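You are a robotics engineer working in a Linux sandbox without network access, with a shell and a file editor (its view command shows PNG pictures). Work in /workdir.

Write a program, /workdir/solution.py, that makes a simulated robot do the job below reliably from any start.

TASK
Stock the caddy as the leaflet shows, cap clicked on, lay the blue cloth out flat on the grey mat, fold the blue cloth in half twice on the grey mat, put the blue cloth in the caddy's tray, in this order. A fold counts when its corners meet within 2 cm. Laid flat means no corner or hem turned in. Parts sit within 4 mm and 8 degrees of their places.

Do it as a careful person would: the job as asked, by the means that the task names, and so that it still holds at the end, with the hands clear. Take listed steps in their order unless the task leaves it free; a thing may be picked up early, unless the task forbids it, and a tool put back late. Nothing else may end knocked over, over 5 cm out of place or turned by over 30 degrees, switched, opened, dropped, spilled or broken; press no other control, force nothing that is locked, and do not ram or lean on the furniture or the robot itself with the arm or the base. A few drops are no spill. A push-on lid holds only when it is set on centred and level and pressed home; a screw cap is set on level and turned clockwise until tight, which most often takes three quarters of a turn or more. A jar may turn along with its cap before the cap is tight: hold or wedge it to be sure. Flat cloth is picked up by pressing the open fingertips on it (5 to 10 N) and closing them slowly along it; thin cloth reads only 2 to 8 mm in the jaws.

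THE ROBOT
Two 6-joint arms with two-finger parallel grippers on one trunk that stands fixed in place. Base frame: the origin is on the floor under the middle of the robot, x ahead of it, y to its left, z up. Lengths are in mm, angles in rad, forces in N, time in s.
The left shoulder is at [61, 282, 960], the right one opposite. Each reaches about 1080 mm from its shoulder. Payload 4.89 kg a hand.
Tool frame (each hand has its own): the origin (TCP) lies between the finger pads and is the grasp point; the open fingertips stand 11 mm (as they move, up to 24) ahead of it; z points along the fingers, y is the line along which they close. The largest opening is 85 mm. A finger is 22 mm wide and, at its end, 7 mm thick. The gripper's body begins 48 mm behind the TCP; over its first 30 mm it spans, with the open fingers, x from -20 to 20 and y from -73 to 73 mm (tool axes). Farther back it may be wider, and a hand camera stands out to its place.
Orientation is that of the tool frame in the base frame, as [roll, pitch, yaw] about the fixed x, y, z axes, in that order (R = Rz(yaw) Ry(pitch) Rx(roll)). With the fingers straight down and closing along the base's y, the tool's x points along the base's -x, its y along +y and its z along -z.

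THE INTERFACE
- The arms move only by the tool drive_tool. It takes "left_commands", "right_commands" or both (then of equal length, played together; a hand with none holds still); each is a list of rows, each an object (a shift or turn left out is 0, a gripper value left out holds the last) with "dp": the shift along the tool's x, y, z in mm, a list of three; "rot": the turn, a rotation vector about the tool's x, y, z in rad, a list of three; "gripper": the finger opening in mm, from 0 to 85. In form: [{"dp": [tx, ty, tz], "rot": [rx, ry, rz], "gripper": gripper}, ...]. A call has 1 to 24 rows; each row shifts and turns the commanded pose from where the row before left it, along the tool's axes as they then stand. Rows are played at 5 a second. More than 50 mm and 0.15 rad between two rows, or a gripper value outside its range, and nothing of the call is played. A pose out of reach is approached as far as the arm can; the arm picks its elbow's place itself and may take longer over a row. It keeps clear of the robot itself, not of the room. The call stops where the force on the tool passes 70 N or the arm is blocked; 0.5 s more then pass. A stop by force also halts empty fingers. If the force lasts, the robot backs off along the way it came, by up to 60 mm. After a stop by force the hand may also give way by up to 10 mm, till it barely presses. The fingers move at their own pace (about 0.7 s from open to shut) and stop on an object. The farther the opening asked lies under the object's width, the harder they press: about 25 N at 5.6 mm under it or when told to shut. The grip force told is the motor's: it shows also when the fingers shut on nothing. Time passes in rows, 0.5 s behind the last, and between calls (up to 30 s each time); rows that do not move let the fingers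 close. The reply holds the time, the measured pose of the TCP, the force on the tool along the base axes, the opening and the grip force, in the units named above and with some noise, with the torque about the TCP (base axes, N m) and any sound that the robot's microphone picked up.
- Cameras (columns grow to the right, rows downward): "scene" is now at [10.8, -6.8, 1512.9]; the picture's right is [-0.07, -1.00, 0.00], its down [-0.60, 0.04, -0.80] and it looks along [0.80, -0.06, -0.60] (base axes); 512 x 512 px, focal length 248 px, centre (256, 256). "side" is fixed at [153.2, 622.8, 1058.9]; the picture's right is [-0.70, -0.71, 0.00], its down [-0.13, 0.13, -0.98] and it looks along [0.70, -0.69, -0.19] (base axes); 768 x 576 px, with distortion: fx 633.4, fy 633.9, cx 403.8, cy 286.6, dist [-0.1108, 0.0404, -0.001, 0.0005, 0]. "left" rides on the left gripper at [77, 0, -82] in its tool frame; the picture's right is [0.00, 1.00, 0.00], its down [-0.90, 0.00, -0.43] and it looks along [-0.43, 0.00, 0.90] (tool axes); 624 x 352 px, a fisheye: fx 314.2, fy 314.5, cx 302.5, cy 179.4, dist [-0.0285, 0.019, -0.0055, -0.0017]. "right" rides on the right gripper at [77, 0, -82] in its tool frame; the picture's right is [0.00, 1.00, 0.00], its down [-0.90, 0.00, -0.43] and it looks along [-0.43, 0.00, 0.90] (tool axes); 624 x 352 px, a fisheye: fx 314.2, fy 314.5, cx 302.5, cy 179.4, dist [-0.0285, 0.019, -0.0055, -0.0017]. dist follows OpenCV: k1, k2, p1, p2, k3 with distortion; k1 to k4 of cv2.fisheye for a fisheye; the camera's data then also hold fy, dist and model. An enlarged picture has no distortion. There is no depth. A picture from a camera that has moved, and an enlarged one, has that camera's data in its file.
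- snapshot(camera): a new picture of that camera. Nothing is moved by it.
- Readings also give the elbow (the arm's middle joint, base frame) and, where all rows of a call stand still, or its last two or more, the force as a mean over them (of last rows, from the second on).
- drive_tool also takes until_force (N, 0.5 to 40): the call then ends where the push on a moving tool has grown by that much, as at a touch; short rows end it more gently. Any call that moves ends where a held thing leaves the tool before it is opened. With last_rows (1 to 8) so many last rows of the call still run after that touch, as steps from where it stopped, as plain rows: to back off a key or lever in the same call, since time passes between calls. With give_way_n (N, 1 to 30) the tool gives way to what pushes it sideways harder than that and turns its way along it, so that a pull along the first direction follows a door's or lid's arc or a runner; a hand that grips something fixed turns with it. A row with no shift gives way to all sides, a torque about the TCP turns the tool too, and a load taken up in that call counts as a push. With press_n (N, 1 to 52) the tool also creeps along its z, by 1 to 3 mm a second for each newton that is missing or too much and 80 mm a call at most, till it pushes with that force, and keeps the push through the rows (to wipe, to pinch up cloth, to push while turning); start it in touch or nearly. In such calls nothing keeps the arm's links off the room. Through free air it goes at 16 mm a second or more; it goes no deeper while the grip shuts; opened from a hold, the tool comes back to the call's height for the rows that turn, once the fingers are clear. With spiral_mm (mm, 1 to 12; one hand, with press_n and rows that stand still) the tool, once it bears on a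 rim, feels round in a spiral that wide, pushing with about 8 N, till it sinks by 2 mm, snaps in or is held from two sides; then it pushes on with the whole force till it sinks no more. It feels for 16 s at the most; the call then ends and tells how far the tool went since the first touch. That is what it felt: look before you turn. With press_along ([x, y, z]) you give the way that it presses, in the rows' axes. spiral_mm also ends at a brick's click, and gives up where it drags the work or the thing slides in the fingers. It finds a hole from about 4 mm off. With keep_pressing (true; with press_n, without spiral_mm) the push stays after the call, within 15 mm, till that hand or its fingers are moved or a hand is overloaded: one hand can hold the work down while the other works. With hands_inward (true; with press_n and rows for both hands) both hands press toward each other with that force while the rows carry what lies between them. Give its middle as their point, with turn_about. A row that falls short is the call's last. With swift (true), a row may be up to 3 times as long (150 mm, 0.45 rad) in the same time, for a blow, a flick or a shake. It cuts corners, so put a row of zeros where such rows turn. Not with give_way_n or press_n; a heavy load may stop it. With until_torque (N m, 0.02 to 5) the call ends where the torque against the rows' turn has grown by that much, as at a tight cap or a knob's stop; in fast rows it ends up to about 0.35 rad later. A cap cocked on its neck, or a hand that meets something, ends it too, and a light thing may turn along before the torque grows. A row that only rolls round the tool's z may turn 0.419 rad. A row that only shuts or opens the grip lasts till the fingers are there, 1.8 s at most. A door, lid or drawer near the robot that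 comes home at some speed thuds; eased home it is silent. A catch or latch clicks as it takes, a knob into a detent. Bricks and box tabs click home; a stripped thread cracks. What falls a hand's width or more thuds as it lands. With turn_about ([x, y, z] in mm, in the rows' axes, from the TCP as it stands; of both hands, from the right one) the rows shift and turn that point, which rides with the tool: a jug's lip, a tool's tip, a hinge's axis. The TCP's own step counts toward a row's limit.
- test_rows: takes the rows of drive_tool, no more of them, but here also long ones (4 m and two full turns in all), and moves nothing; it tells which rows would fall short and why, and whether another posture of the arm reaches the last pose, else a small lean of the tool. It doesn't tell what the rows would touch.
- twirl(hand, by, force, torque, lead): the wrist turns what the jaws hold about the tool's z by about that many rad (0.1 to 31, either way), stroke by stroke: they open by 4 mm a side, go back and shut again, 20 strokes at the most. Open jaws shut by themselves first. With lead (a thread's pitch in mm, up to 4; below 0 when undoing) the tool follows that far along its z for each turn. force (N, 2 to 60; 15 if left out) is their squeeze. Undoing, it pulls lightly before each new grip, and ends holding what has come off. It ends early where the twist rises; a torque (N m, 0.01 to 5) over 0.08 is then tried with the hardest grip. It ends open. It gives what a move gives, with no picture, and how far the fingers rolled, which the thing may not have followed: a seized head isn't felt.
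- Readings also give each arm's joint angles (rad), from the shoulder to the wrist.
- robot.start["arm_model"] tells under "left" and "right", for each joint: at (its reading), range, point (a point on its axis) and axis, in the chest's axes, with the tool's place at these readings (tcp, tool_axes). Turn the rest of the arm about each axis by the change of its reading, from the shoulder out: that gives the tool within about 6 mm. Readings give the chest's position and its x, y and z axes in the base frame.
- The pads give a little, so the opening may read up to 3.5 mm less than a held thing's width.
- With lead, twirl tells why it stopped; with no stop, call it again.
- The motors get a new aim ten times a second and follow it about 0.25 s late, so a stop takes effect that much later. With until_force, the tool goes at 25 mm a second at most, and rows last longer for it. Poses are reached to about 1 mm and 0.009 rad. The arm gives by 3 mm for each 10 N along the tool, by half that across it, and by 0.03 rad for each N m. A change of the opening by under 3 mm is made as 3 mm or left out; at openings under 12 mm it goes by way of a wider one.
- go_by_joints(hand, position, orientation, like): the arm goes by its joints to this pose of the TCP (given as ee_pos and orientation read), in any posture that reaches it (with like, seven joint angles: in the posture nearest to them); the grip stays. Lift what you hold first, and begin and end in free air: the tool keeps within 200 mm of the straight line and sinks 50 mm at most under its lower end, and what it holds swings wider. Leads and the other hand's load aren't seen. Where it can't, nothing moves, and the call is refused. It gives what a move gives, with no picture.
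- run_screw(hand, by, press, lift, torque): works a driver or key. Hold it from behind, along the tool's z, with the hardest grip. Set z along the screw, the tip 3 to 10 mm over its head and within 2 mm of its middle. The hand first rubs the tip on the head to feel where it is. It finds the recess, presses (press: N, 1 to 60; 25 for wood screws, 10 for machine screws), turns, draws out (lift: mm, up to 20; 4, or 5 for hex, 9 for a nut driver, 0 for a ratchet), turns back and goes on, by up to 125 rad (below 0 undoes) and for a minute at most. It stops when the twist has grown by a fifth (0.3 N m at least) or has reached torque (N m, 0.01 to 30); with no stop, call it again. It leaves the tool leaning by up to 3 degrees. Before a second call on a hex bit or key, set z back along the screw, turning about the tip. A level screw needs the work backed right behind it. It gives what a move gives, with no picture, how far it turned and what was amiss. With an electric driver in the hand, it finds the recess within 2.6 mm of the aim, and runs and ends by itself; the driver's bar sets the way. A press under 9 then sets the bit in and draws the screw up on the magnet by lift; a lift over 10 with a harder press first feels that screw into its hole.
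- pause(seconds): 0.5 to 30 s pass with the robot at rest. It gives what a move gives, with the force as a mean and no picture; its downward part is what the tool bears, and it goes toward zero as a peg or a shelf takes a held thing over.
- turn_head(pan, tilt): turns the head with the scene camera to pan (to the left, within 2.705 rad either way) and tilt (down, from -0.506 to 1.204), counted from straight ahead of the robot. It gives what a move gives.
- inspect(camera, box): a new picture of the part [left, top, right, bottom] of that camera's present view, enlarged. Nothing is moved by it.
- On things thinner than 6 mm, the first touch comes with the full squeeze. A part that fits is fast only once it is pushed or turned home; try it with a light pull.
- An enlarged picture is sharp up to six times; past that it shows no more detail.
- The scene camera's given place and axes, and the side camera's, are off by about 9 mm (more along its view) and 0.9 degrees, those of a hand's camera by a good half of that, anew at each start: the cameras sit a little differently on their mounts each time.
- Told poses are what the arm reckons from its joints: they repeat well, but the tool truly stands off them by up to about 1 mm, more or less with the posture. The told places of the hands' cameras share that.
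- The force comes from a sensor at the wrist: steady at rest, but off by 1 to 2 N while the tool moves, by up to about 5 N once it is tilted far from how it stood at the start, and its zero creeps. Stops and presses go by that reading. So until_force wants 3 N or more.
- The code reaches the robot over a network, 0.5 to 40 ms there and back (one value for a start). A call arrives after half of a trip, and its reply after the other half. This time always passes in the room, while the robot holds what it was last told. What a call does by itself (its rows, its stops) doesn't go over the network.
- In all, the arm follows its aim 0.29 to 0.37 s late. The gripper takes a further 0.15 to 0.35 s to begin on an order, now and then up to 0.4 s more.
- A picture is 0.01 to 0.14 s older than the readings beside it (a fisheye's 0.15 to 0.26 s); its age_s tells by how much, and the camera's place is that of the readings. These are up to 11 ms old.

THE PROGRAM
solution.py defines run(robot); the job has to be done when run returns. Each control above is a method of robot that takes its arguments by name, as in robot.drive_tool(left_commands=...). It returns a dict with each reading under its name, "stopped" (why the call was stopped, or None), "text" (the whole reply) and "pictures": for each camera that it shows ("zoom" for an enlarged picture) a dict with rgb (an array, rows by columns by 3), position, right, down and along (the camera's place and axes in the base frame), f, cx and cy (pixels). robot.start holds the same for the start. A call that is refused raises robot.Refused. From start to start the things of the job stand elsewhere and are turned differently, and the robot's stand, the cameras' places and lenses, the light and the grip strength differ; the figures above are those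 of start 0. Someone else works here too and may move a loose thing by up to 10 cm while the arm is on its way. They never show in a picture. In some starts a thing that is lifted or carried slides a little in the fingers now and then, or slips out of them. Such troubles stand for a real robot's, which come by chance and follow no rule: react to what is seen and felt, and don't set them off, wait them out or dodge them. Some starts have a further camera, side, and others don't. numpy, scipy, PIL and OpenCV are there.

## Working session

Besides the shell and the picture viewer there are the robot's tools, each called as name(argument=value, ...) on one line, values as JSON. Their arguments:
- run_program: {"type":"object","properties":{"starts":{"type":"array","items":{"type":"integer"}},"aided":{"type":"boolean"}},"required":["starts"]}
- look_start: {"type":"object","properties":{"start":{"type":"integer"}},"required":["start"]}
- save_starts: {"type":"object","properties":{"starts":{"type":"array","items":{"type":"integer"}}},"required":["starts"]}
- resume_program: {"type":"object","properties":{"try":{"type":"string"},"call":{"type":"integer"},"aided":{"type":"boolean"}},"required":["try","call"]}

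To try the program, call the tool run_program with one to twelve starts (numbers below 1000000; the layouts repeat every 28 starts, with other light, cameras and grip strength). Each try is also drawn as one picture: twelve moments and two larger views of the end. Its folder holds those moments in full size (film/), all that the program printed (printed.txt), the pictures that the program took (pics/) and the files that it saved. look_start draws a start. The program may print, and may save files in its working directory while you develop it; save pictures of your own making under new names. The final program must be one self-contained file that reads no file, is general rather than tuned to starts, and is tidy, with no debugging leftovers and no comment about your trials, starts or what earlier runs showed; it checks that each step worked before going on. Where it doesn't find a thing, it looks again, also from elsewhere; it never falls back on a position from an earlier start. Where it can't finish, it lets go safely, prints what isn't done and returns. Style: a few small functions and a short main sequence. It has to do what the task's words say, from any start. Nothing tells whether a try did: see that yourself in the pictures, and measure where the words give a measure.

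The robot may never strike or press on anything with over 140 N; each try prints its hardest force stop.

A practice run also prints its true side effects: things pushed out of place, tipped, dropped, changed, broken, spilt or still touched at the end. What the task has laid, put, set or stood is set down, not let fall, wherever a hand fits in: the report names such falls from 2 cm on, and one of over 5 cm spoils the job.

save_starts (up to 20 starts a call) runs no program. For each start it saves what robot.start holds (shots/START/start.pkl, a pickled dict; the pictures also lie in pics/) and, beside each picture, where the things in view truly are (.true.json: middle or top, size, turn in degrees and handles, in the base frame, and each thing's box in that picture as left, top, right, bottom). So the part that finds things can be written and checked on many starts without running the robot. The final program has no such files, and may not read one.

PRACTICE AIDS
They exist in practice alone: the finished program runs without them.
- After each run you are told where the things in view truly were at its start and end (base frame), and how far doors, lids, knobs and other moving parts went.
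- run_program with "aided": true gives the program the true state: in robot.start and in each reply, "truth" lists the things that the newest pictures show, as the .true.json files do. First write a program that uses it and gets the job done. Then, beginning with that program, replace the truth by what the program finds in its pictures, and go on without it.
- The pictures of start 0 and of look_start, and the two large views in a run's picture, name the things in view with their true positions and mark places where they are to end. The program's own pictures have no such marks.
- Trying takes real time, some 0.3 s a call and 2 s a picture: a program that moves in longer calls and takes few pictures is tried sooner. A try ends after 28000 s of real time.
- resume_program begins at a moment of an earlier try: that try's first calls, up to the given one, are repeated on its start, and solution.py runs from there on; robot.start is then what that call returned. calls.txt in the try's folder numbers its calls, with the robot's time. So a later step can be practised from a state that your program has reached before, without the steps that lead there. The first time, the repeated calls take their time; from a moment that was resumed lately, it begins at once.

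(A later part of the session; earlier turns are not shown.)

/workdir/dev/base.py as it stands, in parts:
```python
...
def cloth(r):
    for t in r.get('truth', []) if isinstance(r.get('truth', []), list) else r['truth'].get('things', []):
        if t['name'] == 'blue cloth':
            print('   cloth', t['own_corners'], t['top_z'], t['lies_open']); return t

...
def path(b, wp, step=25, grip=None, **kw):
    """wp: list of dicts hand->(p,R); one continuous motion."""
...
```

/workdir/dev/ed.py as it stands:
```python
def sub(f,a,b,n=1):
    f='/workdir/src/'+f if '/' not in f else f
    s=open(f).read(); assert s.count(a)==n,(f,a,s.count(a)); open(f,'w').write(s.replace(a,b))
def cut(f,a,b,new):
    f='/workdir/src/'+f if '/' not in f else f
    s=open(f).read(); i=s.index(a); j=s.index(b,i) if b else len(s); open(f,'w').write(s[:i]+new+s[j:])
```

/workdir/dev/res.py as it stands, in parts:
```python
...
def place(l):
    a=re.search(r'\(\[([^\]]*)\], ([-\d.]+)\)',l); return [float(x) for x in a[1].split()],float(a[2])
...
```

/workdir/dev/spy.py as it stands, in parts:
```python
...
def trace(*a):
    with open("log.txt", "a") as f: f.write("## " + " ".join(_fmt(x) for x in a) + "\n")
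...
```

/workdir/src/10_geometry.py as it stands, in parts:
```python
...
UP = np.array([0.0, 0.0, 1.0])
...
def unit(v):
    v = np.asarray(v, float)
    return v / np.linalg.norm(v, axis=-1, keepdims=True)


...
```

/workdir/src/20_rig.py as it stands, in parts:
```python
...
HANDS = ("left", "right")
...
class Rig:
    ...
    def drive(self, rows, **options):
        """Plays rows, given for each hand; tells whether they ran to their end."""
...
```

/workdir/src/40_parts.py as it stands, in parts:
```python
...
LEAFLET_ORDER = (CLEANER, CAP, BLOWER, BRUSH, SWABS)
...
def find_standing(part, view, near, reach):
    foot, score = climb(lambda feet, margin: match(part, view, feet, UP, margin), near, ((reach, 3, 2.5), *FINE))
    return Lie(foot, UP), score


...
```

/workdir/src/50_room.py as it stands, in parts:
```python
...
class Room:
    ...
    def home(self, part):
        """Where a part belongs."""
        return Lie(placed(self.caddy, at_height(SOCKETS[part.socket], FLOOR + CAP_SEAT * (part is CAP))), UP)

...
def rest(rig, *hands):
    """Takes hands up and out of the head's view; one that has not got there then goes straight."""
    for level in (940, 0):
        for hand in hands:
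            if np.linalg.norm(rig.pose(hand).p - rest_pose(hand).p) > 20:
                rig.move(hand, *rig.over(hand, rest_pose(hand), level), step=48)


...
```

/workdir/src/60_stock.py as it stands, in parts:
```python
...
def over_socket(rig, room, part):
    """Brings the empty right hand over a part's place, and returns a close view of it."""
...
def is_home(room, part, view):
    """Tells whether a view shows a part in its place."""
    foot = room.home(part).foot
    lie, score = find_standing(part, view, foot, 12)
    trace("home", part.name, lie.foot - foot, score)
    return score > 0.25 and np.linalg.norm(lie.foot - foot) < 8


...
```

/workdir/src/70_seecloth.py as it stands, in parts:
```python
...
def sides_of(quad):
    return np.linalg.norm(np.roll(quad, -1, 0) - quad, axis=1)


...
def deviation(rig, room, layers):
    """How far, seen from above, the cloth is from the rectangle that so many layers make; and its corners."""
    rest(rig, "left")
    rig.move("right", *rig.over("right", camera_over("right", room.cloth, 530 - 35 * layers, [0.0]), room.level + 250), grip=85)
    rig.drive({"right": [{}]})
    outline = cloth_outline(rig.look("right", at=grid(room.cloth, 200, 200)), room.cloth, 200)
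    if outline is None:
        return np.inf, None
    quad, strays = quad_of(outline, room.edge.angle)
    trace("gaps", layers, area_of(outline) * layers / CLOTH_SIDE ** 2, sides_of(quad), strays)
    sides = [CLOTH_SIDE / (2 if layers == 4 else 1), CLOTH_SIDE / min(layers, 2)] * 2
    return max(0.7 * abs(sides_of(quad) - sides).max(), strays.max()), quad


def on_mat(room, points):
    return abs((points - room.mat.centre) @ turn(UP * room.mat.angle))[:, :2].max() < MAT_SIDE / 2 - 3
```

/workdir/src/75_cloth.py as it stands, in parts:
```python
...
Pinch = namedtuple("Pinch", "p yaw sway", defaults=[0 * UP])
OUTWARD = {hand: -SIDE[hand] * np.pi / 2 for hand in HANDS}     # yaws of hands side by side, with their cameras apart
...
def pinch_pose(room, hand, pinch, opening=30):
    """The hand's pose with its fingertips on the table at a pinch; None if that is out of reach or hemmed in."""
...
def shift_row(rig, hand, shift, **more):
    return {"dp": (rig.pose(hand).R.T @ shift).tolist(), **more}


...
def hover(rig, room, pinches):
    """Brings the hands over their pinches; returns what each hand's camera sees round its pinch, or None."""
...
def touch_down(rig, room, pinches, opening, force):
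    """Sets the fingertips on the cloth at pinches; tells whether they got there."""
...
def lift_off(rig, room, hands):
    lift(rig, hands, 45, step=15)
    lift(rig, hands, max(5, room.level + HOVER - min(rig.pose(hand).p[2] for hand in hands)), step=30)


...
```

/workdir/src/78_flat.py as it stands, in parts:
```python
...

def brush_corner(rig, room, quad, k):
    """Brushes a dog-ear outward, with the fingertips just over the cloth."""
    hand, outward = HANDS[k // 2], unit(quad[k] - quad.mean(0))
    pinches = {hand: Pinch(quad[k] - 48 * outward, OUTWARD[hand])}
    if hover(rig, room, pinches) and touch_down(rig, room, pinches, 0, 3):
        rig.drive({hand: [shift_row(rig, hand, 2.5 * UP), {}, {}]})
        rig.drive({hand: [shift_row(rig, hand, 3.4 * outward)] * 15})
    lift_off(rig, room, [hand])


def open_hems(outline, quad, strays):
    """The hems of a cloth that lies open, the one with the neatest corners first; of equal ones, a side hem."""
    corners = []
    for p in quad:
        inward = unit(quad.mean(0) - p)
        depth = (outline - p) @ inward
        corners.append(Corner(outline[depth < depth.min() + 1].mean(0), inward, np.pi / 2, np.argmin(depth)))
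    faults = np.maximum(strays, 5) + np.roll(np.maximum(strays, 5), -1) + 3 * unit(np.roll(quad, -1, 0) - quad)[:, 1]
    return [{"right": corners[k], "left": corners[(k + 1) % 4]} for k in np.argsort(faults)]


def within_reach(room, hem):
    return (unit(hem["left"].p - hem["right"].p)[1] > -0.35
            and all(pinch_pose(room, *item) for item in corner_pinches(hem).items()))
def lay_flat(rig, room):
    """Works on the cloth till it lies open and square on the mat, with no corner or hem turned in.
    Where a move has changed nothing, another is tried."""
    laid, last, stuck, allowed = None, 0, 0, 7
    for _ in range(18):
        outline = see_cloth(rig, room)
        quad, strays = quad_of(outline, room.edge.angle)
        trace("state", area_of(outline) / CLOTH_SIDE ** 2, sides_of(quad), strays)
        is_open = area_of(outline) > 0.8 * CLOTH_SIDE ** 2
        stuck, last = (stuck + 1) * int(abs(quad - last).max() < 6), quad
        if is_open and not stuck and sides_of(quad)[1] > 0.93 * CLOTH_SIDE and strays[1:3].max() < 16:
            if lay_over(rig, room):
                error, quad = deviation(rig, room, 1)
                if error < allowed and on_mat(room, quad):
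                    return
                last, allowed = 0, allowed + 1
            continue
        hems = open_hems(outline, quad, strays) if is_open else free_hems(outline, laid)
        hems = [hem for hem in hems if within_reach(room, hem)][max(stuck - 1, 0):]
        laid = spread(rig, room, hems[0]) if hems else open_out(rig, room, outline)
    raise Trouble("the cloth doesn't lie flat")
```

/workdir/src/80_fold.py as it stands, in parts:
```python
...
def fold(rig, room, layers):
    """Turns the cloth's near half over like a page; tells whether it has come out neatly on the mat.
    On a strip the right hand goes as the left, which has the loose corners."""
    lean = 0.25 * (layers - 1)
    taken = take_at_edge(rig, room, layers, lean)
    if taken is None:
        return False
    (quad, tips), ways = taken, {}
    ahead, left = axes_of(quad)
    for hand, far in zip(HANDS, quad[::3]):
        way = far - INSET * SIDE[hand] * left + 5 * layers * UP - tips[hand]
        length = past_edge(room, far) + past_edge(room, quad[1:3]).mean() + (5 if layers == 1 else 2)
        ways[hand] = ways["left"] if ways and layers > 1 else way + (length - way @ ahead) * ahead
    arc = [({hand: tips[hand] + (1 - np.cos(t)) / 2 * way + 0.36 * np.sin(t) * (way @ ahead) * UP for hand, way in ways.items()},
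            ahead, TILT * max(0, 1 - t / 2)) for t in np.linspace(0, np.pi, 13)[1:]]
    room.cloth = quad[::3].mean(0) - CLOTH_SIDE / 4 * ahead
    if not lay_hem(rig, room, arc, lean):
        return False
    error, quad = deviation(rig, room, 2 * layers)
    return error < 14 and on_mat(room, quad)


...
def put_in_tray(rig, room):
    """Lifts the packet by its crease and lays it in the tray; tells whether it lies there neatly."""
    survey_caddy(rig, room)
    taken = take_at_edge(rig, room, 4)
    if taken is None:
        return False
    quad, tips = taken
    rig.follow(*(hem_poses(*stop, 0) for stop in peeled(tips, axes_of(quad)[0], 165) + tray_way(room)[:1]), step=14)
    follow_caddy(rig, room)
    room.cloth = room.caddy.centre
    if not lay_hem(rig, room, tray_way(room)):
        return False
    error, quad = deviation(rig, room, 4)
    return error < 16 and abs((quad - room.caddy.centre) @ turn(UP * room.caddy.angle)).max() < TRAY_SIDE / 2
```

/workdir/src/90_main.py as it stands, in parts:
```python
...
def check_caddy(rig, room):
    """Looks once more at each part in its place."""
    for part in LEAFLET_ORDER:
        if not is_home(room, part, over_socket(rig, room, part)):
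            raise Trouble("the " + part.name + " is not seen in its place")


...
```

```bash
cd /workdir; cat src/40_parts.py src/60_stock.py
```

```text
# ---------------------------------------------------------------- finding the parts

Lie = namedtuple("Lie", "foot axis")            # the middle of a part's foot, and its axis from there


def stands(lie):
    return bool(lie.axis[2] > 0.9)


class Part:
    """A round part. `shape` lists its pieces as (paint, heights, radii, ends), where ends names the
    rims that show: f at the foot, t on top, o all round a bright top."""

    def __init__(self, name, shape, hold_at, socket, lean=0.0):
        self.name, self.shape, self.hold_at, self.socket, self.lean = name, shape, hold_at, socket, lean
        self.heights = np.concatenate([piece[1] for piece in shape]).astype(float)
        self.radii = np.concatenate([piece[2] for piece in shape]).astype(float)
        self.height = self.heights[-1]
        self.body = next(paint for paint, z, _, _ in shape if z[0] <= hold_at <= z[-1])
        self.width = 2 * self.radius(hold_at)
        rows = []
        for paint, z, r, ends in shape:
            for h in np.arange(z[0] + 3, z[-1] - 2, 4.0):
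                slope = np.interp(h - 0.5, z, r) - np.interp(h + 0.5, z, r)
                rows.append((paint, h, np.interp(h, z, r), slope, np.nan))
            rims = {"f": [(0, -1)], "t": [(-1, 1)], "o": [(-1, 1), (-1, -1)]}
            for i, slope in (rim for end in ends for rim in rims[end]):
                rows += [(paint, z[i], r[i], slope, spread) for spread in (0.3, 0.6, 0.85, 0.98)]
        self.paints = np.array([row[0] for row in rows])
        self.rows = np.array([row[1:] for row in rows])

    def radius(self, height):
        return np.interp(height, self.heights, self.radii)

    def outline(self, axis, sight, rows):
        """Points of the outline's two sides seen along sight lines, from the foot, and their outward directions."""
        z, r, slope, spread = self.rows[rows].T[..., None]
        sight = sight[:, None]
        across = unit(np.cross(axis, sight) + 1e-9)
        away = np.cross(across, axis)
        lean = -slope * (sight @ axis / np.maximum(np.sum(sight * away, -1), 1e-6))[..., None]
        c = np.where(np.isnan(spread), np.clip(lean, -1, 1), spread * np.sign(lean))
        out = np.array([c * away + side * np.sqrt(1 - c * c) * across for side in (1, -1)])
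        normal = out + slope * axis
        normal -= sight * np.sum(normal * sight, -1, keepdims=True)
        return z * axis + r * out, unit(normal + 1e-9)

    def balls(self, lie, paint=None):
        """The part, or its pieces of one paint, as balls: rows of x, y, z and radius."""
        return [(*(lie.foot + h * lie.axis), np.interp(h, z, r)) for own, z, r, _ in self.shape
                if paint in (own, None) for h in np.linspace(z[0] + 3, z[-1] - 3, 2 + (z[-1] - z[0]) // 10)]

    def lying(self, angle):
        """How it lies on its side, counted from the table under the place where it is held."""
        slant = (self.radii.max() - self.radii[0]) / self.heights[np.argmax(self.radii)].clip(40)
        axis = unit(heading(angle) + UP * slant)
        return Lie(UP * self.radii[0] - at_height(axis * self.hold_at, 0), axis)


CLEANER = Part("screen cleaner", [("teal", [0, 62, 72], [14.8, 14.8, 11], "f"), ("white", [72, 82], [9.2, 9.2], ""),
                                  ("white", [82, 91], [6, 6], "o")], hold_at=47, socket=0)
CAP = Part("sprayer cap", [("white", [0, 26], [12.5, 12.5], "fo")], hold_at=18, socket=0)
BLOWER = Part("dust blower", [("black", [0, 22], [11.7, 11.7], "f"),
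                              ("red", [22, 32, 48, 64, 74, 78], [10, 20, 23.7, 20, 10.5, 8], ""),
                              ("black", [78, 112], [4.5, 1.5], "t")], hold_at=48, socket=1, lean=0.55)
BRUSH = Part("lens brush", [("black", [0, 58], [7, 7], "f"), ("any", [58, 70, 86, 94], [7, 6, 8.7, 6], "")],
             hold_at=48, socket=2)
SWABS = Part("swab tube", [("yellow", [0, 70], [10, 10], "f"), ("white", [70, 82], [10.5, 10.5], "o")],
             hold_at=64, socket=3)
LEAFLET_ORDER = (CLEANER, CAP, BLOWER, BRUSH, SWABS)
SEARCH_ORDER = (BLOWER, CLEANER, SWABS, BRUSH, CAP)


def ramp(x, none, full):
    return np.clip((x - none) / (full - none), 0, 1)


def tones(rgb):
    """Red against green, blue against green, and brightness, all as logarithms."""
    r, g, b = np.moveaxis(np.log(rgb + 4), -1, 0)
    return r - g, b - g, np.log(rgb.sum(-1) + 12)


def painted(paint, rgb):
    red, blue, _ = tones(rgb)
    if paint == "teal":
        return ramp(red, -0.2, -0.5) * ramp(blue, 0.35, 0.15)
    if paint == "blue":
        return ramp(blue - red, 0.35, 0.6) * ramp(blue, 0.12, 0.24)
    if paint == "red":
        return ramp(red, 0.7, 1.05)
    if paint == "yellow":
        return ramp(-blue - 1.5 * red, 0.2, 0.6) * ramp(red, -0.3, -0.15)
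    if paint == "white":
        return ramp(abs(red), 0.3, 0.15) * ramp(abs(blue), 0.35, 0.2)
    return ramp(abs(red - 0.15), 0.55, 0.35) * ramp(blue, 0.45, 0.25)


def contrast(paint, inner, outer):
    """How much an edge looks like that of a thing of this paint, from 0 to 1."""
    if paint not in ("white", "black", "any"):
        return np.maximum(painted(paint, inner) - painted(paint, outer), 0)
    redder, bluer, brighter = np.subtract(tones(inner), tones(outer))
    if paint == "any":
        return ramp(abs(redder - bluer) + abs(brighter), 0.1, 0.6)
    return painted(paint, inner) * (ramp(brighter, 0.05, 0.6) if paint == "white" else ramp(brighter, -0.15, -0.65))


def match(part, view, feet, axis, margin):
    """How well the part's outline fits the picture, for each place of its foot, from 0 to 1."""
    def fit(feet, rows):
        middle = feet + axis * part.height / 2
        points, normals = part.outline(axis, unit(middle - view.position), rows)
        normals = normals * np.maximum(margin, view.pixel_size(middle))[:, None, None]
        inner, outer = (view.sample(feet[:, None] + points + sign * normals) for sign in (-1, 1))
        total = 0
        for paint in np.unique(part.paints[rows]):
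            mine = part.paints[rows] == paint
            sides = np.nan_to_num(contrast(paint, inner[:, :, mine], outer[:, :, mine]))
            total = total + (sides.mean(0) + sides.min(0)).sum(-1) / 2
        return total / len(part.paints[rows])

    if len(feet) <= 300:
        return fit(feet, slice(None))
    body = np.flatnonzero(np.isnan(part.rows[:, 3]) & (part.paints == part.body))
    likely = np.argsort(fit(feet, body[[0, len(body) // 2, -2]]))[-300:]
    scores = np.zeros(len(feet))
    scores[likely] = fit(feet[likely], slice(None))
    return scores


def climb(score, start, stages):
    """Finds the best level point near `start`, on ever finer grids: stages of (reach, step, margin)."""
    for reach, step, margin in stages:
        points = grid(start, reach, step).reshape(-1, 3)
        scores = score(points, margin)
        start = points[np.argmax(scores)]
    return start, scores.max()


def only_table(view, table, level, balls):
    """The view with some balls, and all beside the table, blanked out."""
    rim = [at_height(p, level) for a, b in zip(table[:, 0], np.roll(table[:, 0], -1, 0)) for p in np.linspace(a, b, 20)]
    shape = view.project(np.array(rim)).clip(-9999, 9999).astype(np.int32)
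    inside = cv2.fillPoly(np.zeros(view.rgb.shape[:2], np.uint8), [shape], 1)
    view = copy.copy(view)
    view.rgb = np.where(inside[..., None], view.rgb, np.float32(np.nan))
    for *middle, radius in balls:
        size = (radius + 3) / view.pixel_size(middle)
        cv2.circle(view.rgb, view.project(middle).clip(-999, 9999).astype(int), int(size), (np.nan,) * 3, -1)
    return view


FINE = ((3, 1, 1.5), (1, 0.25, 1.0))


def find_standing(part, view, near, reach):
    foot, score = climb(lambda feet, margin: match(part, view, feet, UP, margin), near, ((reach, 3, 2.5), *FINE))
    return Lie(foot, UP), score


def find_lying(part, view, near, reach):
    def search(near, angles, stages):
        found = []
        for angle in angles:
            lie = part.lying(angle)
            found.append((*climb(lambda at, margin: match(part, view, at + lie.foot, lie.axis, margin), near, stages), angle))
        return max(found, key=lambda item: item[1])

    near, _, angle = search(near, np.arange(0, 2 * np.pi, np.pi / 12), ((reach, 6, 4.0),))
    near, score, angle = search(near, angle + np.arange(-0.2, 0.21, 0.04), ((6, 2, 2.5), *FINE))
    lie = part.lying(angle)
    return Lie(near + lie.foot, lie.axis), score


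def cap_lie(view, lie, last_axis):
    """A cap on its side is taken to point as it last did, or else at the robot. One that stands with its dark mouth
    up is taken to lie pointing at the robot: standing that up then truly lays it so."""
    axis = lie.axis * np.sign(lie.axis @ (last_axis + 0.01 * heading(np.pi)))
    if stands(lie):
        middle, rim = (np.median(tones(view.sample(lie.foot + CAP.height * UP + radius * RING))[2]) for radius in (3, 10.5))
        axis = heading(np.pi) if middle < rim - 0.3 else UP
    return Lie(lie.foot + (lie.axis - axis) * CAP.height / 2, axis)
# ---------------------------------------------------------------- stocking the caddy

Hold = namedtuple("Hold", "hand part lie")      # a part in a hand, and its lie in the tool's frame
YAWS = np.arange(-10, 11) * np.pi / 12
LEANS = (0, 0.3, 0.55, 0.8, 1.0, -0.3, -0.55, -0.8, -1.0)


def hand_boxes(opening):
    """One half (y > 0) of the gripper and its camera, as low and high corners in the tool's frame."""
    w = opening / 2
    return np.array([[-11, w, 8, 11, w + 9, 24], [-12, w, -14, 12, w + 17, 8], [-20, w, -48, 20, 45 + 0.7 * w, -14],
                     [-20, 0, -90, 20, 76, -46], [-42, 0, -260, 42, 42, -85], [40, 0, -125, 100, 35, -75],
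                     [-52, 0, -125, 0, 30, -78]]).reshape(-1, 2, 3)


def lowest_points(pose, opening):
    """The height of the lowest point of each of the hand's boxes."""
    up = pose.R[2] * [1, -np.sign(pose.R[2, 1]), 1]
    return pose.p[2] + (hand_boxes(opening) * up).min(1).sum(-1)


def clearance(pose, opening, balls):
    """How far the hand stays from some balls as it comes straight down to a pose."""
    if not len(balls):
        return np.inf
    balls, boxes = np.asarray(balls), hand_boxes(opening)
    local = (balls[:, :3] - pose.p - UP * np.arange(0, 81, 20)[:, None, None]) @ pose.R
    local[..., 1] = abs(local[..., 1])
    outside = np.maximum(boxes[:, 0] - local[..., None, :], local[..., None, :] - boxes[:, 1]).clip(0)
    return (np.linalg.norm(outside, axis=-1) - balls[:, 3:]).min()


def roomiest(room, hand, part, choices):
    """Of (pose, cost) choices for handling a part, the one in reach that keeps best clear of things."""
    opening, best, least = part.width + 18, None, np.inf
    hard = room.balls(but=part) + room.walls
    for pose, cost in choices:
        hover = Pose(at_height(pose.p, max(room.level + HOVER, pose.p[2] + 60)), pose.R)
        if cost - 25 > least or min(slack(hand, pose), slack(hand, hover)) < 0 or abs(yaw_of(pose.R)) > 2.65:
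            continue
        free = min(clearance(pose, opening, hard), lowest_points(pose, opening)[2:].min() - room.level - 5)
        cost -= min(free, 15) + min(clearance(pose, opening, room.heap), 10)
        if free > 3 and cost < least:
            best, least = pose, cost
    return best


def plan_grasp(rig, room, hand, part, leans):
    """A pose for taking a part; the leans are counted from the part's axis."""
    lie = room.lies[part]
    frame = turn(UP * angle_of(lie.axis)) @ turn([0, np.arccos(min(1, lie.axis[2])), 0])
    point, choices = lie.foot + lie.axis * part.hold_at, []
    for lean in leans:
        for yaw in YAWS if stands(lie) else (0, np.pi):
            R = frame @ facing_down(yaw, lean)
            pose = Pose(point - 8 * R[:, 2], R)
            sunk = room.level_at(point) + 2.5 - lowest_points(pose, part.width + 18)[0]
            twist = abs(yaw_of(R) - yaw_of(rig.pose(hand).R))
            if sunk < 18:
                choices.append((raised(pose, max(sunk, 0)), 8 * abs(lean) + 3 * (lean < 0) + 2 * twist))
    return roomiest(room, hand, part, choices)


def upright_poses(hold, foot, yaws):
    """Poses of the hand that stand the held part on a point."""
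    across = np.array([0.0, 1.0, 0.0])
    R = np.array([np.cross(across, hold.lie.axis), across, hold.lie.axis])
    return [Pose(foot - turn(UP * yaw) @ R @ hold.lie.foot, turn(UP * yaw) @ R) for yaw in yaws]


def close_look(rig, room, hand, part):
    """Finds a part, and its neighbours, with the camera of the hand that hovers over it."""
    lie, wide = room.lies[part], rig.look(hand)
    near = lie.foot + lie.axis * part.hold_at
    for other, place in list(room.lies.items()):
        if other is not part and stands(place) and np.linalg.norm(place.foot - lie.foot) < 200:
            if not spot(room, other, wide, place.foot, 6):
                spot(room, other, wide, place.foot, 110, needed=0.6)
    view = rig.look(hand, at=grid(near, 65, 65))
    return any(spot(room, part, seen, near, reach, lying=True) for seen, reach in ((view, 12), (view, 50), (wide, 150)))


def take(rig, room, hand, part, leans):
    """Grips a part; returns the hold, or None if the part has to be looked for again."""
    opening, hover = part.width + 18, None
    rest(rig, *(other for other in HANDS if other != hand))
    for _ in range(4):
        grasp = plan_grasp(rig, room, hand, part, leans)
        if grasp is None:
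            return None
        last, hover = hover, Pose(at_height(grasp.p, room.level + HOVER), grasp.R)
        if last and np.linalg.norm(last.p - hover.p) < 12 and np.allclose(last.R, hover.R, atol=0.3):
            break
        rig.move(hand, *rig.over(hand, hover, hover.p[2]), grip=opening, exact=True)
        if not close_look(rig, room, hand, part):
            return None
    else:
        return None
    trace("grasp", hand, part.name, grasp.p, yaw_of(grasp.R), grasp.R[2])
    rig.move(hand, hover, exact=True)
    if rig.move(hand, grasp, step=5, until_force=8, exact=True):
        rig.grip([hand], 0)
        if 0.65 * part.width < rig.width(hand) < part.width + 3:
            now, lie = rig.pose(hand), room.lies.pop(part)
            return Hold(hand, part, Lie((lie.foot - now.p) @ now.R * [1, 0, 1], unit(lie.axis @ now.R * [1, 0, 1])))
    let_go(rig, room, hand, opening)
    return None


def let_go(rig, room, hand, opening):
    rig.grip([hand], opening)
    now = rig.pose(hand)
    rig.move(hand, raised(now, 30), Pose(at_height(now.p, max(room.level + HOVER, now.p[2] + 60)), now.R),
             step=20, exact=True)


def holding(rig, hold):
    return rig.width(hold.hand) > 0.6 * hold.part.width and "left the tool" not in str(rig.reading["stopped"])


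def lowest_way(room, hold, pose):
    """A pose, raised till the held part and the hand are clear of the table and of what stands on it."""
    things = np.array(room.balls() + room.heap)
    own = np.array(hold.part.balls(Lie(pose.p + pose.R @ hold.lie.foot, pose.R @ hold.lie.axis)))
    least = room.level + 10 - min((own[:, 2] - own[:, 3]).min(), lowest_points(pose, hold.part.width).min())
    for dz in np.arange(max(least, 0), 200, 5):
        gaps = np.linalg.norm(own[:, None, :3] + UP * dz - things[:, :3], axis=-1) - own[:, 3:] - things[:, 3]
        if gaps.min() > 10 and clearance(raised(pose, dz), hold.part.width, things) > 4:
            break
    return raised(pose, dz)


def carry(rig, room, hold, *goals):
    """Carries a part through poses, no higher than the things on the way need; tells whether it is still held."""
    stops = [rig.pose(hold.hand), *goals]
    way = [lowest_way(room, hold, between(a, b, t)) for a, b in zip(stops, stops[1:])
           for t in np.linspace(0, 1, 2 + int(np.linalg.norm(b.p - a.p) / 20 + abs(yaw_of(b.R) - yaw_of(a.R)) / 0.3))]
    heights = ndimage.maximum_filter1d([pose.p[2] for pose in way], 3)
    rig.move(hold.hand, *(Pose(at_height(pose.p, z), pose.R) for pose, z in zip(way, heights)), step=22, exact=True)
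    return holding(rig, hold)


def lower(rig, hold, goal, force):
    """Lowers the held part till it touches; tells how far over the goal that was, or None if it is lost."""
    rig.move(hold.hand, Pose(at_height(goal.p, rig.pose(hold.hand).p[2]), goal.R), exact=True)
    if holding(rig, hold):
        rig.move(hold.hand, raised(goal, -12 - 0.6 * force), step=5, until_force=force)
    return rig.pose(hold.hand).p[2] - goal.p[2] if holding(rig, hold) else None


def free_spot(room):
    """A place on the mat that both hands reach, well away from the other parts."""
    spots = [placed(room.mat, (dx, dy, 0)) for dx in (-40, -120, 20) for dy in (20, -70, 110)]
    things = np.array([ball[:3] for ball in room.balls() + room.heap])
    return max(spots, key=lambda p: min(100, np.linalg.norm((things - p)[:, :2], axis=1).min()))


def set_down(rig, room, hold, goal):
    """Carries the held part to a pose and lets go; tells whether it got there."""
    arrived = carry(rig, room, hold, goal) and lower(rig, hold, goal, 4) is not None
    trace("stand", arrived, rig.pose(hold.hand).p - goal.p)
    room.lies[hold.part] = Lie(goal.p + goal.R @ hold.lie.foot, goal.R @ hold.lie.axis)
    let_go(rig, room, hold.hand, hold.part.width + 18)
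    return arrived


def stand_on_mat(rig, room, hold):
    yaw = yaw_of(rig.pose(hold.hand).R)
    choices = [(pose, abs(yaw_of(pose.R) - yaw) - min(0, slack(hold.hand, pose))) for pose in upright_poses(hold, free_spot(room), YAWS)]
    return set_down(rig, room, hold, roomiest(room, hold.hand, hold.part, choices) or min(choices, key=lambda c: c[1])[0])


def swing_round(rig, room, hold):
    """Lays a fallen part that points away from the robot on the mat, turned so that it can be stood up."""
    now = rig.pose(hold.hand)
    swing = np.copysign(2.3, yaw_of(now.R)) - yaw_of(now.R)
    return set_down(rig, room, hold, Pose(at_height(free_spot(room), now.p[2]), turn(UP * swing) @ now.R))


def over_socket(rig, room, part):
    """Brings the empty right hand over a part's place, and returns a close view of it."""
    foot = room.home(part).foot
    pose = Pose(at_height(foot, room.level + HOVER + 15), facing_down(room.caddy.angle + np.pi / 2))
    rest(rig, "left")
    rig.move("right", *rig.over("right", pose, pose.p[2]), grip=70, exact=True)
    return rig.look("right", at=[foot + UP * z + dxy for z in (0, 100) for dxy in grid(0, 35, 35)])


def measure_socket(rig, room, part):
    """Measures closely where a part has to go: its socket's rim or, for the cap, the cleaner."""
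    for _ in range(3):
        view, foot = over_socket(rig, room, part), room.home(CLEANER).foot
        if part is CAP:
            lie, score = find_standing(CLEANER, view, foot, 12)
            centre = room.caddy.centre + lie.foot - foot
        else:
            centre, score = climb(lambda at, margin: rims_match(view, at, room.caddy.angle, margin, [part.socket]),
                                  room.caddy.centre, ((15, 1.5, 2.0), (1.5, 0.25, 0.8)))
        trace("socket", part.name, centre, score)
        if score > (0.35 if part is CAP else 0.55):
            room.caddy = Place(centre, room.caddy.angle)
            return True
        survey_caddy(rig, room)
    return False


def follow_caddy(rig, room):
    """Tells whether the right hand's camera shows the caddy clearly elsewhere, and if so notes its new place."""
    view = rig.look("right")
    caddy, score = fit_caddy(view, room.caddy, 120)
    old = outline_match(view, room.caddy.centre[None], room.caddy.angle, 6)[0]
    trace("follow", caddy, score, old)
    moved = score > max(0.6, old + 0.2)
    if moved:
        room.caddy = caddy
    return moved


def push_home(rig, hold, goal):
    """Lowers a part into its socket, or the cap onto the cleaner, feeling for the way in if need be."""
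    cap, hand, rig.sounds = hold.part is CAP, hold.hand, ""
    gap = lower(rig, hold, goal, 8)
    trace("gap", gap)
    if gap is not None and gap > (6 if cap else 14) and not rig.heard_click():
        rig.drive({hand: [{}, {}]}, press_n=9, spiral_mm=5)
        gap = rig.pose(hand).p[2] - goal.p[2] if holding(rig, hold) else None
        trace("gap after spiral", gap)
    if gap is None or gap > 14 or not cap:
        return gap is not None and gap <= 14
    for force in (20, 30):
        if not rig.heard_click():
            rig.move(hand, raised(rig.pose(hand), -force), step=2, until_force=force)
    rig.move(hand, raised(rig.pose(hand), goal.p[2] - rig.pose(hand).p[2]), step=2, until_force=10)
    return rig.heard_click()


def seat(rig, room, hold):
    """Takes the held part to its place in the caddy; where that fails, it goes back on the mat."""
    for _ in range(3):
        foot, yaws = room.home(hold.part).foot, [room.caddy.angle + np.pi / 2]
        goal, = upright_poses(hold, foot, yaws)
        before, = upright_poses(hold, at_height(foot, room.level) - 70 * heading(room.caddy.angle), yaws)
        if not carry(rig, room, hold, before):
            break
        if not follow_caddy(rig, room):
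            if carry(rig, room, hold, goal) and push_home(rig, hold, goal):
                dragged = at_height(rig.pose(hold.hand).p - goal.p, 0)
                room.caddy = Place(room.caddy.centre + dragged, room.caddy.angle)
                let_go(rig, room, hold.hand, hold.part.width + 14)
                return True
            break
    if holding(rig, hold):
        stand_on_mat(rig, room, hold)
    else:
        let_go(rig, room, hold.hand, hold.part.width + 14)
    return False


def is_home(room, part, view):
    """Tells whether a view shows a part in its place."""
    foot = room.home(part).foot
    lie, score = find_standing(part, view, foot, 12)
    trace("home", part.name, lie.foot - foot, score)
    return score > 0.25 and np.linalg.norm(lie.foot - foot) < 8


def fetch(rig, room, part):
    """Moves a part, or else the nearest one that is in its way, to the middle of the mat."""
    foot = room.lies[part].foot
    distances = {other: np.linalg.norm(lie.foot - foot) for other, lie in room.lies.items()}
    for mover in sorted((other for other in distances if distances[other] < 150), key=distances.get):
        slanted = [lean for lean in LEANS if abs(lean) >= mover.lean and (lean > -1 or mover is not CAP)]
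        for leans, put in ((slanted, stand_on_mat), ([np.pi / 2], swing_round))[:2 - stands(room.lies[mover])]:
            for hand in HANDS if room.lies[mover].foot[1] > 0 else HANDS[::-1]:
                if plan_grasp(rig, room, hand, mover, leans):
                    hold = take(rig, room, hand, mover, leans)
                    return hold is not None and put(rig, room, hold)
    return False


def stock_part(rig, room, part):
    """Brings one part to its place; what the right hand can't take as it stands goes by way of the mat."""
    for _ in range(14):
        if part not in room.lies:
            went_well = False
        elif stands(room.lies[part]) and np.linalg.norm(room.lies[part].foot - room.home(part).foot) < 10:
            del room.lies[part]
            return room.seated.append(part)
        elif stands(room.lies[part]) and plan_grasp(rig, room, "right", part, [part.lean]):
            hold = measure_socket(rig, room, part) and take(rig, room, "right", part, [part.lean])
            if hold and seat(rig, room, hold) and is_home(room, part, over_socket(rig, room, part)):
                return room.seated.append(part)
            went_well = False
        else:
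            went_well = fetch(rig, room, part)
        if not went_well:
            survey_caddy(rig, room)
            survey(rig, room)
    raise Trouble("the " + part.name + " is not in its place")


def stock_caddy(rig, room):
    survey_caddy(rig, room)
    survey(rig, room)
    for part in LEAFLET_ORDER:
        stock_part(rig, room, part)
```

```bash
cd /workdir; python3 - <<'E'
import sys; sys.path.insert(0,'dev')
from ed import *
cut('78_flat.py','def brush_corner','def open_hems','''def brush_corner(rig, room, quad, k):
    """Brushes a dog-ear outward, with the fingertips just over the cloth."""
    hand, outward = HANDS[k // 2], unit(quad[k] - quad.mean(0))
    pinches = {hand: Pinch(quad[k] - 48 * outward, OUTWARD[hand])}
    if pinch_pose(room, hand, Pinch(quad[k], OUTWARD[hand]), 0) and hover(rig, room, pinches):
        if touch_down(rig, room, pinches, 0, 3):
            rig.drive({hand: [shift_row(rig, hand, 3.5 * UP), {}, {}]})
            rig.drive({hand: [shift_row(rig, hand, 3.4 * outward)] * 17})
        lift_off(rig, room, [hand])


def lies_flat(rig, room, allowed):
    """Tells whether the cloth lies square on the mat, once its dog-ears have been brushed out."""
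    errors, quad = deviation(rig, room, 1)
    if 6.5 < errors.max() < 18:
        for k in np.flatnonzero(errors > 6.5):
            rest(rig, HANDS[1 - k // 2])
            brush_corner(rig, room, quad, k)
        errors, quad = deviation(rig, room, 1)
    return errors.max() < allowed and on_mat(room, quad)


''')
sub('78_flat.py','''                error, quad = deviation(rig, room, 1)
                if error < allowed and on_mat(room, quad):
                    return
''','''                if lies_flat(rig, room, allowed):
                    return
''')
sub('78_flat.py','last, allowed = 0, allowed + 1','last, allowed = 0, allowed + 0.7')
sub('70_seecloth.py','''"""How far, seen from above, the cloth is from the rectangle that so many layers make; and its corners."""''','''"""How far, seen from above, the cloth is at each corner from the rectangle that so many layers make; and those corners."""''')
sub('70_seecloth.py','return np.inf, None','return np.full(4, np.inf), None')
sub('70_seecloth.py','return max(0.7 * abs(sides_of(quad) - sides).max(), strays.max()), quad','return np.maximum(0.7 * abs(sides_of(quad) - sides), strays), quad')
sub('80_fold.py','''    error, quad = deviation(rig, room, 2 * layers)
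    return error < 14''','''    errors, quad = deviation(rig, room, 2 * layers)
    return errors.max() < 14''')
sub('80_fold.py','''    error, quad = deviation(rig, room, 4)
    return error < 16''','''    errors, quad = deviation(rig, room, 4)
    return errors.max() < 16''')
sub('60_stock.py','''def is_home(room, part, view):
    """Tells whether a view shows a part in its place."""
    foot = room.home(part).foot
    lie, score = find_standing(part, view, foot, 12)
    trace("home", part.name, lie.foot - foot, score)
    return score > 0.25 and np.linalg.norm(lie.foot - foot) < 8
''','''def is_home(rig, room, part, doubt):
    """Tells whether a close look shows a part in its place, which is known to within a doubt."""
    foot = room.home(part).foot
    lie, score = find_standing(part, over_socket(rig, room, part), foot, doubt + 4)
    trace("home", part.name, lie.foot - foot, score)
    return score > 0.25 and np.linalg.norm(lie.foot - foot) < doubt
''')
sub('60_stock.py','is_home(room, part, over_socket(rig, room, part))','is_home(rig, room, part, 8)')
sub('90_main.py','''    """Looks once more at each part in its place."""
    for part in LEAFLET_ORDER:
        if not is_home(room, part, over_socket(rig, room, part)):''','''    """Looks once more at each part in its place; the cap stands for the cleaner under it."""
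    for part in LEAFLET_ORDER[1:]:
        if not is_home(rig, room, part, 15):''')
E
grep -h "^## home" runs/075*/log.txt | awk '{print $3,$4,$NF}' | sort | awk '{k=$1" "$2; a[k]=a[k]" "$3} END{for(k in a) print k":"a[k]}'; cat dev/gaps.py; python3 dev/gaps.py 075
```

```text
sprayer cap: 0.812 0.818 0.824 0.825 0.829 0.834 0.835 0.836 0.836 0.838 0.839 0.839 0.840 0.841 0.842 0.843 0.844 0.845 0.849 0.849 0.849 0.851 0.853
swab tube: 0.494 0.501 0.502 0.504 0.506 0.506 0.507 0.507 0.508 0.521 0.523 0.523 0.529 0.529 0.531 0.531 0.531 0.534 0.534 0.535 0.554 0.554 0.556
screen cleaner: 0.246 0.258 0.265 0.280 0.292 0.306 0.306 0.312 0.336 0.355 0.360 0.389 0.481 0.495 0.497 0.510 0.510 0.511 0.513 0.524 0.527 0.550 0.553 0.601
dust blower: 0.363 0.363 0.367 0.374 0.379 0.395 0.399 0.402 0.406 0.414 0.417 0.419 0.421 0.423 0.425 0.427 0.437 0.444 0.445 0.448 0.452 0.456 0.460
lens brush: 0.333 0.333 0.336 0.349 0.357 0.361 0.365 0.367 0.374 0.379 0.381 0.383 0.399 0.399 0.401 0.406 0.410 0.414 0.419 0.428 0.442 0.451 0.452
"""python3 dev/gaps.py RUN... : offsets of the true corners after each fold (layer order by where they were when flat)"""
import sys,glob,re,os,numpy as np
f=lambda v:'('+','.join(f'{x:3.0f}' for x in v)+')'
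for d in sorted(sum((glob.glob(f'/workdir/runs/{r}_*') for r in sys.argv[1:]),[])):
    T=None; out=''; order=None; oh=''
    for l in open(d+'/log.txt'):
        if l.startswith('      T blue'): T=eval(l[l.index('[['):])
        elif l.startswith('## pinch overhang'):
            a=[float(x) for x in re.findall(r'\[([^\]]*)\]',l)[0].split()]; oh=f'oh{-a[1]:.0f},{-a[2]:.0f}'
        elif l.startswith('## gaps') and T:
            n=int(l.split()[2]); c=np.array(T[1])
            if n==1:
                m=c.mean(0); order=[int(np.argmax((c-m)[:,:2]@v)) for v in ((1,1),(-1,1),(-1,-1),(1,-1))]; out=''
            elif order:
                FL,NL,NR,FR=c[order]
                out+=f' | {oh} L{f(NL-FL)} R{f(NR-FR)}' if n==2 else f' | {oh} nr{f(NR-FR)} nl{f(NL-FR)} fl{f(FL-FR)}'
    print(os.path.basename(d).replace('_start',':'),out)
075:100  | oh22,25 L(  2,  3,  2) R( -4,  3,  7) | oh21,19 nr( -2, -3,  2) nl(  9,  2,  5) fl(  3,  2,  7) | oh14,20 nr( -7,  2, -2) nl( -2,  4, -5) fl( -1, -6, -5)
075:101  | oh20,26 L( -3,  3,  6) R(-11,  1,  3) | oh17,21 nr( -1,-11,  2) nl(  7, -4,  2) fl(  3, -1,  6) | oh19,21 nr(-11,  0,  0) nl( -3,  2, -3) fl(  1, -6, -5)
075:102  | oh26,26 L( -1,  1,  3) R( -5, -1, -2) | oh22,27 nr(  1, -6, -1) nl(  8, -2,  1) fl(  4,  0,  3) | oh15,21 nr(-11,  5,  3) nl( -8,  6,  1) fl( -4, -2, -1)
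075:103  | oh24,25 L( -3, -3,  4) R( -1, -2,  3) | oh27,28 nr(  2, -2,  1) nl(  2, -2,  5) fl( -1,  4,  8) | oh10,22 nr( -2,  4, -3) nl( -4, -2, -5) fl(  7, -9, -7)
075:104  | oh25,26 L( -4,  1, -1) R( -4,  4,  3) | oh22,24 nr( -7, -1,  2) nl(  5,  1,  7) fl(  2,  3,  6) | oh18,24 nr( -2, -9, -4) nl(-13,  6, -4) fl( -9, -2, -2)
075:105  | oh24,26 L( -6, -2,  5) R(  1, -3,  2) | oh20,24 nr(  2,  1,  1) nl( 11, -1,  1) fl( 11,  4,  6) | oh11,22 nr( -3,  6, -3) nl( -2,  4, -5) fl(  2, -2, -9)
075:106  | oh27,23 L(-14,-10,  8) R( -5,  1, 12) | oh17,23 nr(  1,  2,  8) nl(  3, -6,  3) fl(  7,  7, 15) | oh11,22 nr( -4,  7,-10) nl(-12, -4, -7) fl(  3,  2,-11)
075:107  | oh25,27 L( -8, -3,  5) R( -4, -3,  4) | oh31,28 nr(  3, -4,  2) nl( -3, -2,  6) fl( -2,  6,  7) | oh11,23 nr( -8,  6, -5) nl( -8, -2, -7) fl(  4, -9, -8)
075:108  | oh24,25 L( -5, -1,  2) R( -2, -1,  9) | oh17,21 nr(  1,  0,  6) nl( 13, -2, 10) fl(  9,  5, 11) | oh13,22 nr( -3,  6, -7) nl( -4,  6, -9) fl(  4,  0, -9)
075:109  | oh25,26 L( -8,  0,  4) R(  0, -1,  7) | oh20,24 nr(  0,  1,  2) nl(  8, -5,  2) fl(  7,  2,  5) | oh12,24 nr( -2,  5, -4) nl( -3,  3, -6) fl(  4, -1, -8)
075:110  | oh30,22 L(-11, -2,  9) R(  3,  1,  3) | oh18,23 nr(  0,  2,  2) nl(  8, -4,  1) fl(  6,  6,  8) | oh14,23 nr( -2,  5, -4) nl( -5,  4, -6) fl(  3,  0, -9)
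075:111  | oh25,24 L( -5, -4,  5) R( -1,  0,  3) | oh20,23 nr(  1, -1,  1) nl(  3,  0,  2) fl(  5,  6,  7) | oh16,25 nr( -4,  3, -4) nl(  0, -3, -6) fl( 10, -7, -9)
```

```bash
cd /workdir; cat dev/build.sh; bash dev/build.sh; python3 -c "import ast;ast.parse(open('solution.py').read())"; grep -n 'V\[' solution.py
```

```text
#!/bin/bash
# usage: build.sh main.py
cd /workdir; : > solution.py
for f in src/*.py dev/spy.py "$@"; do cat $f >> solution.py; printf "\n\n" >> solution.py; done
python3 -c "import ast;ast.parse(open('solution.py').read())"; wc -l solution.py
1837 solution.py
```

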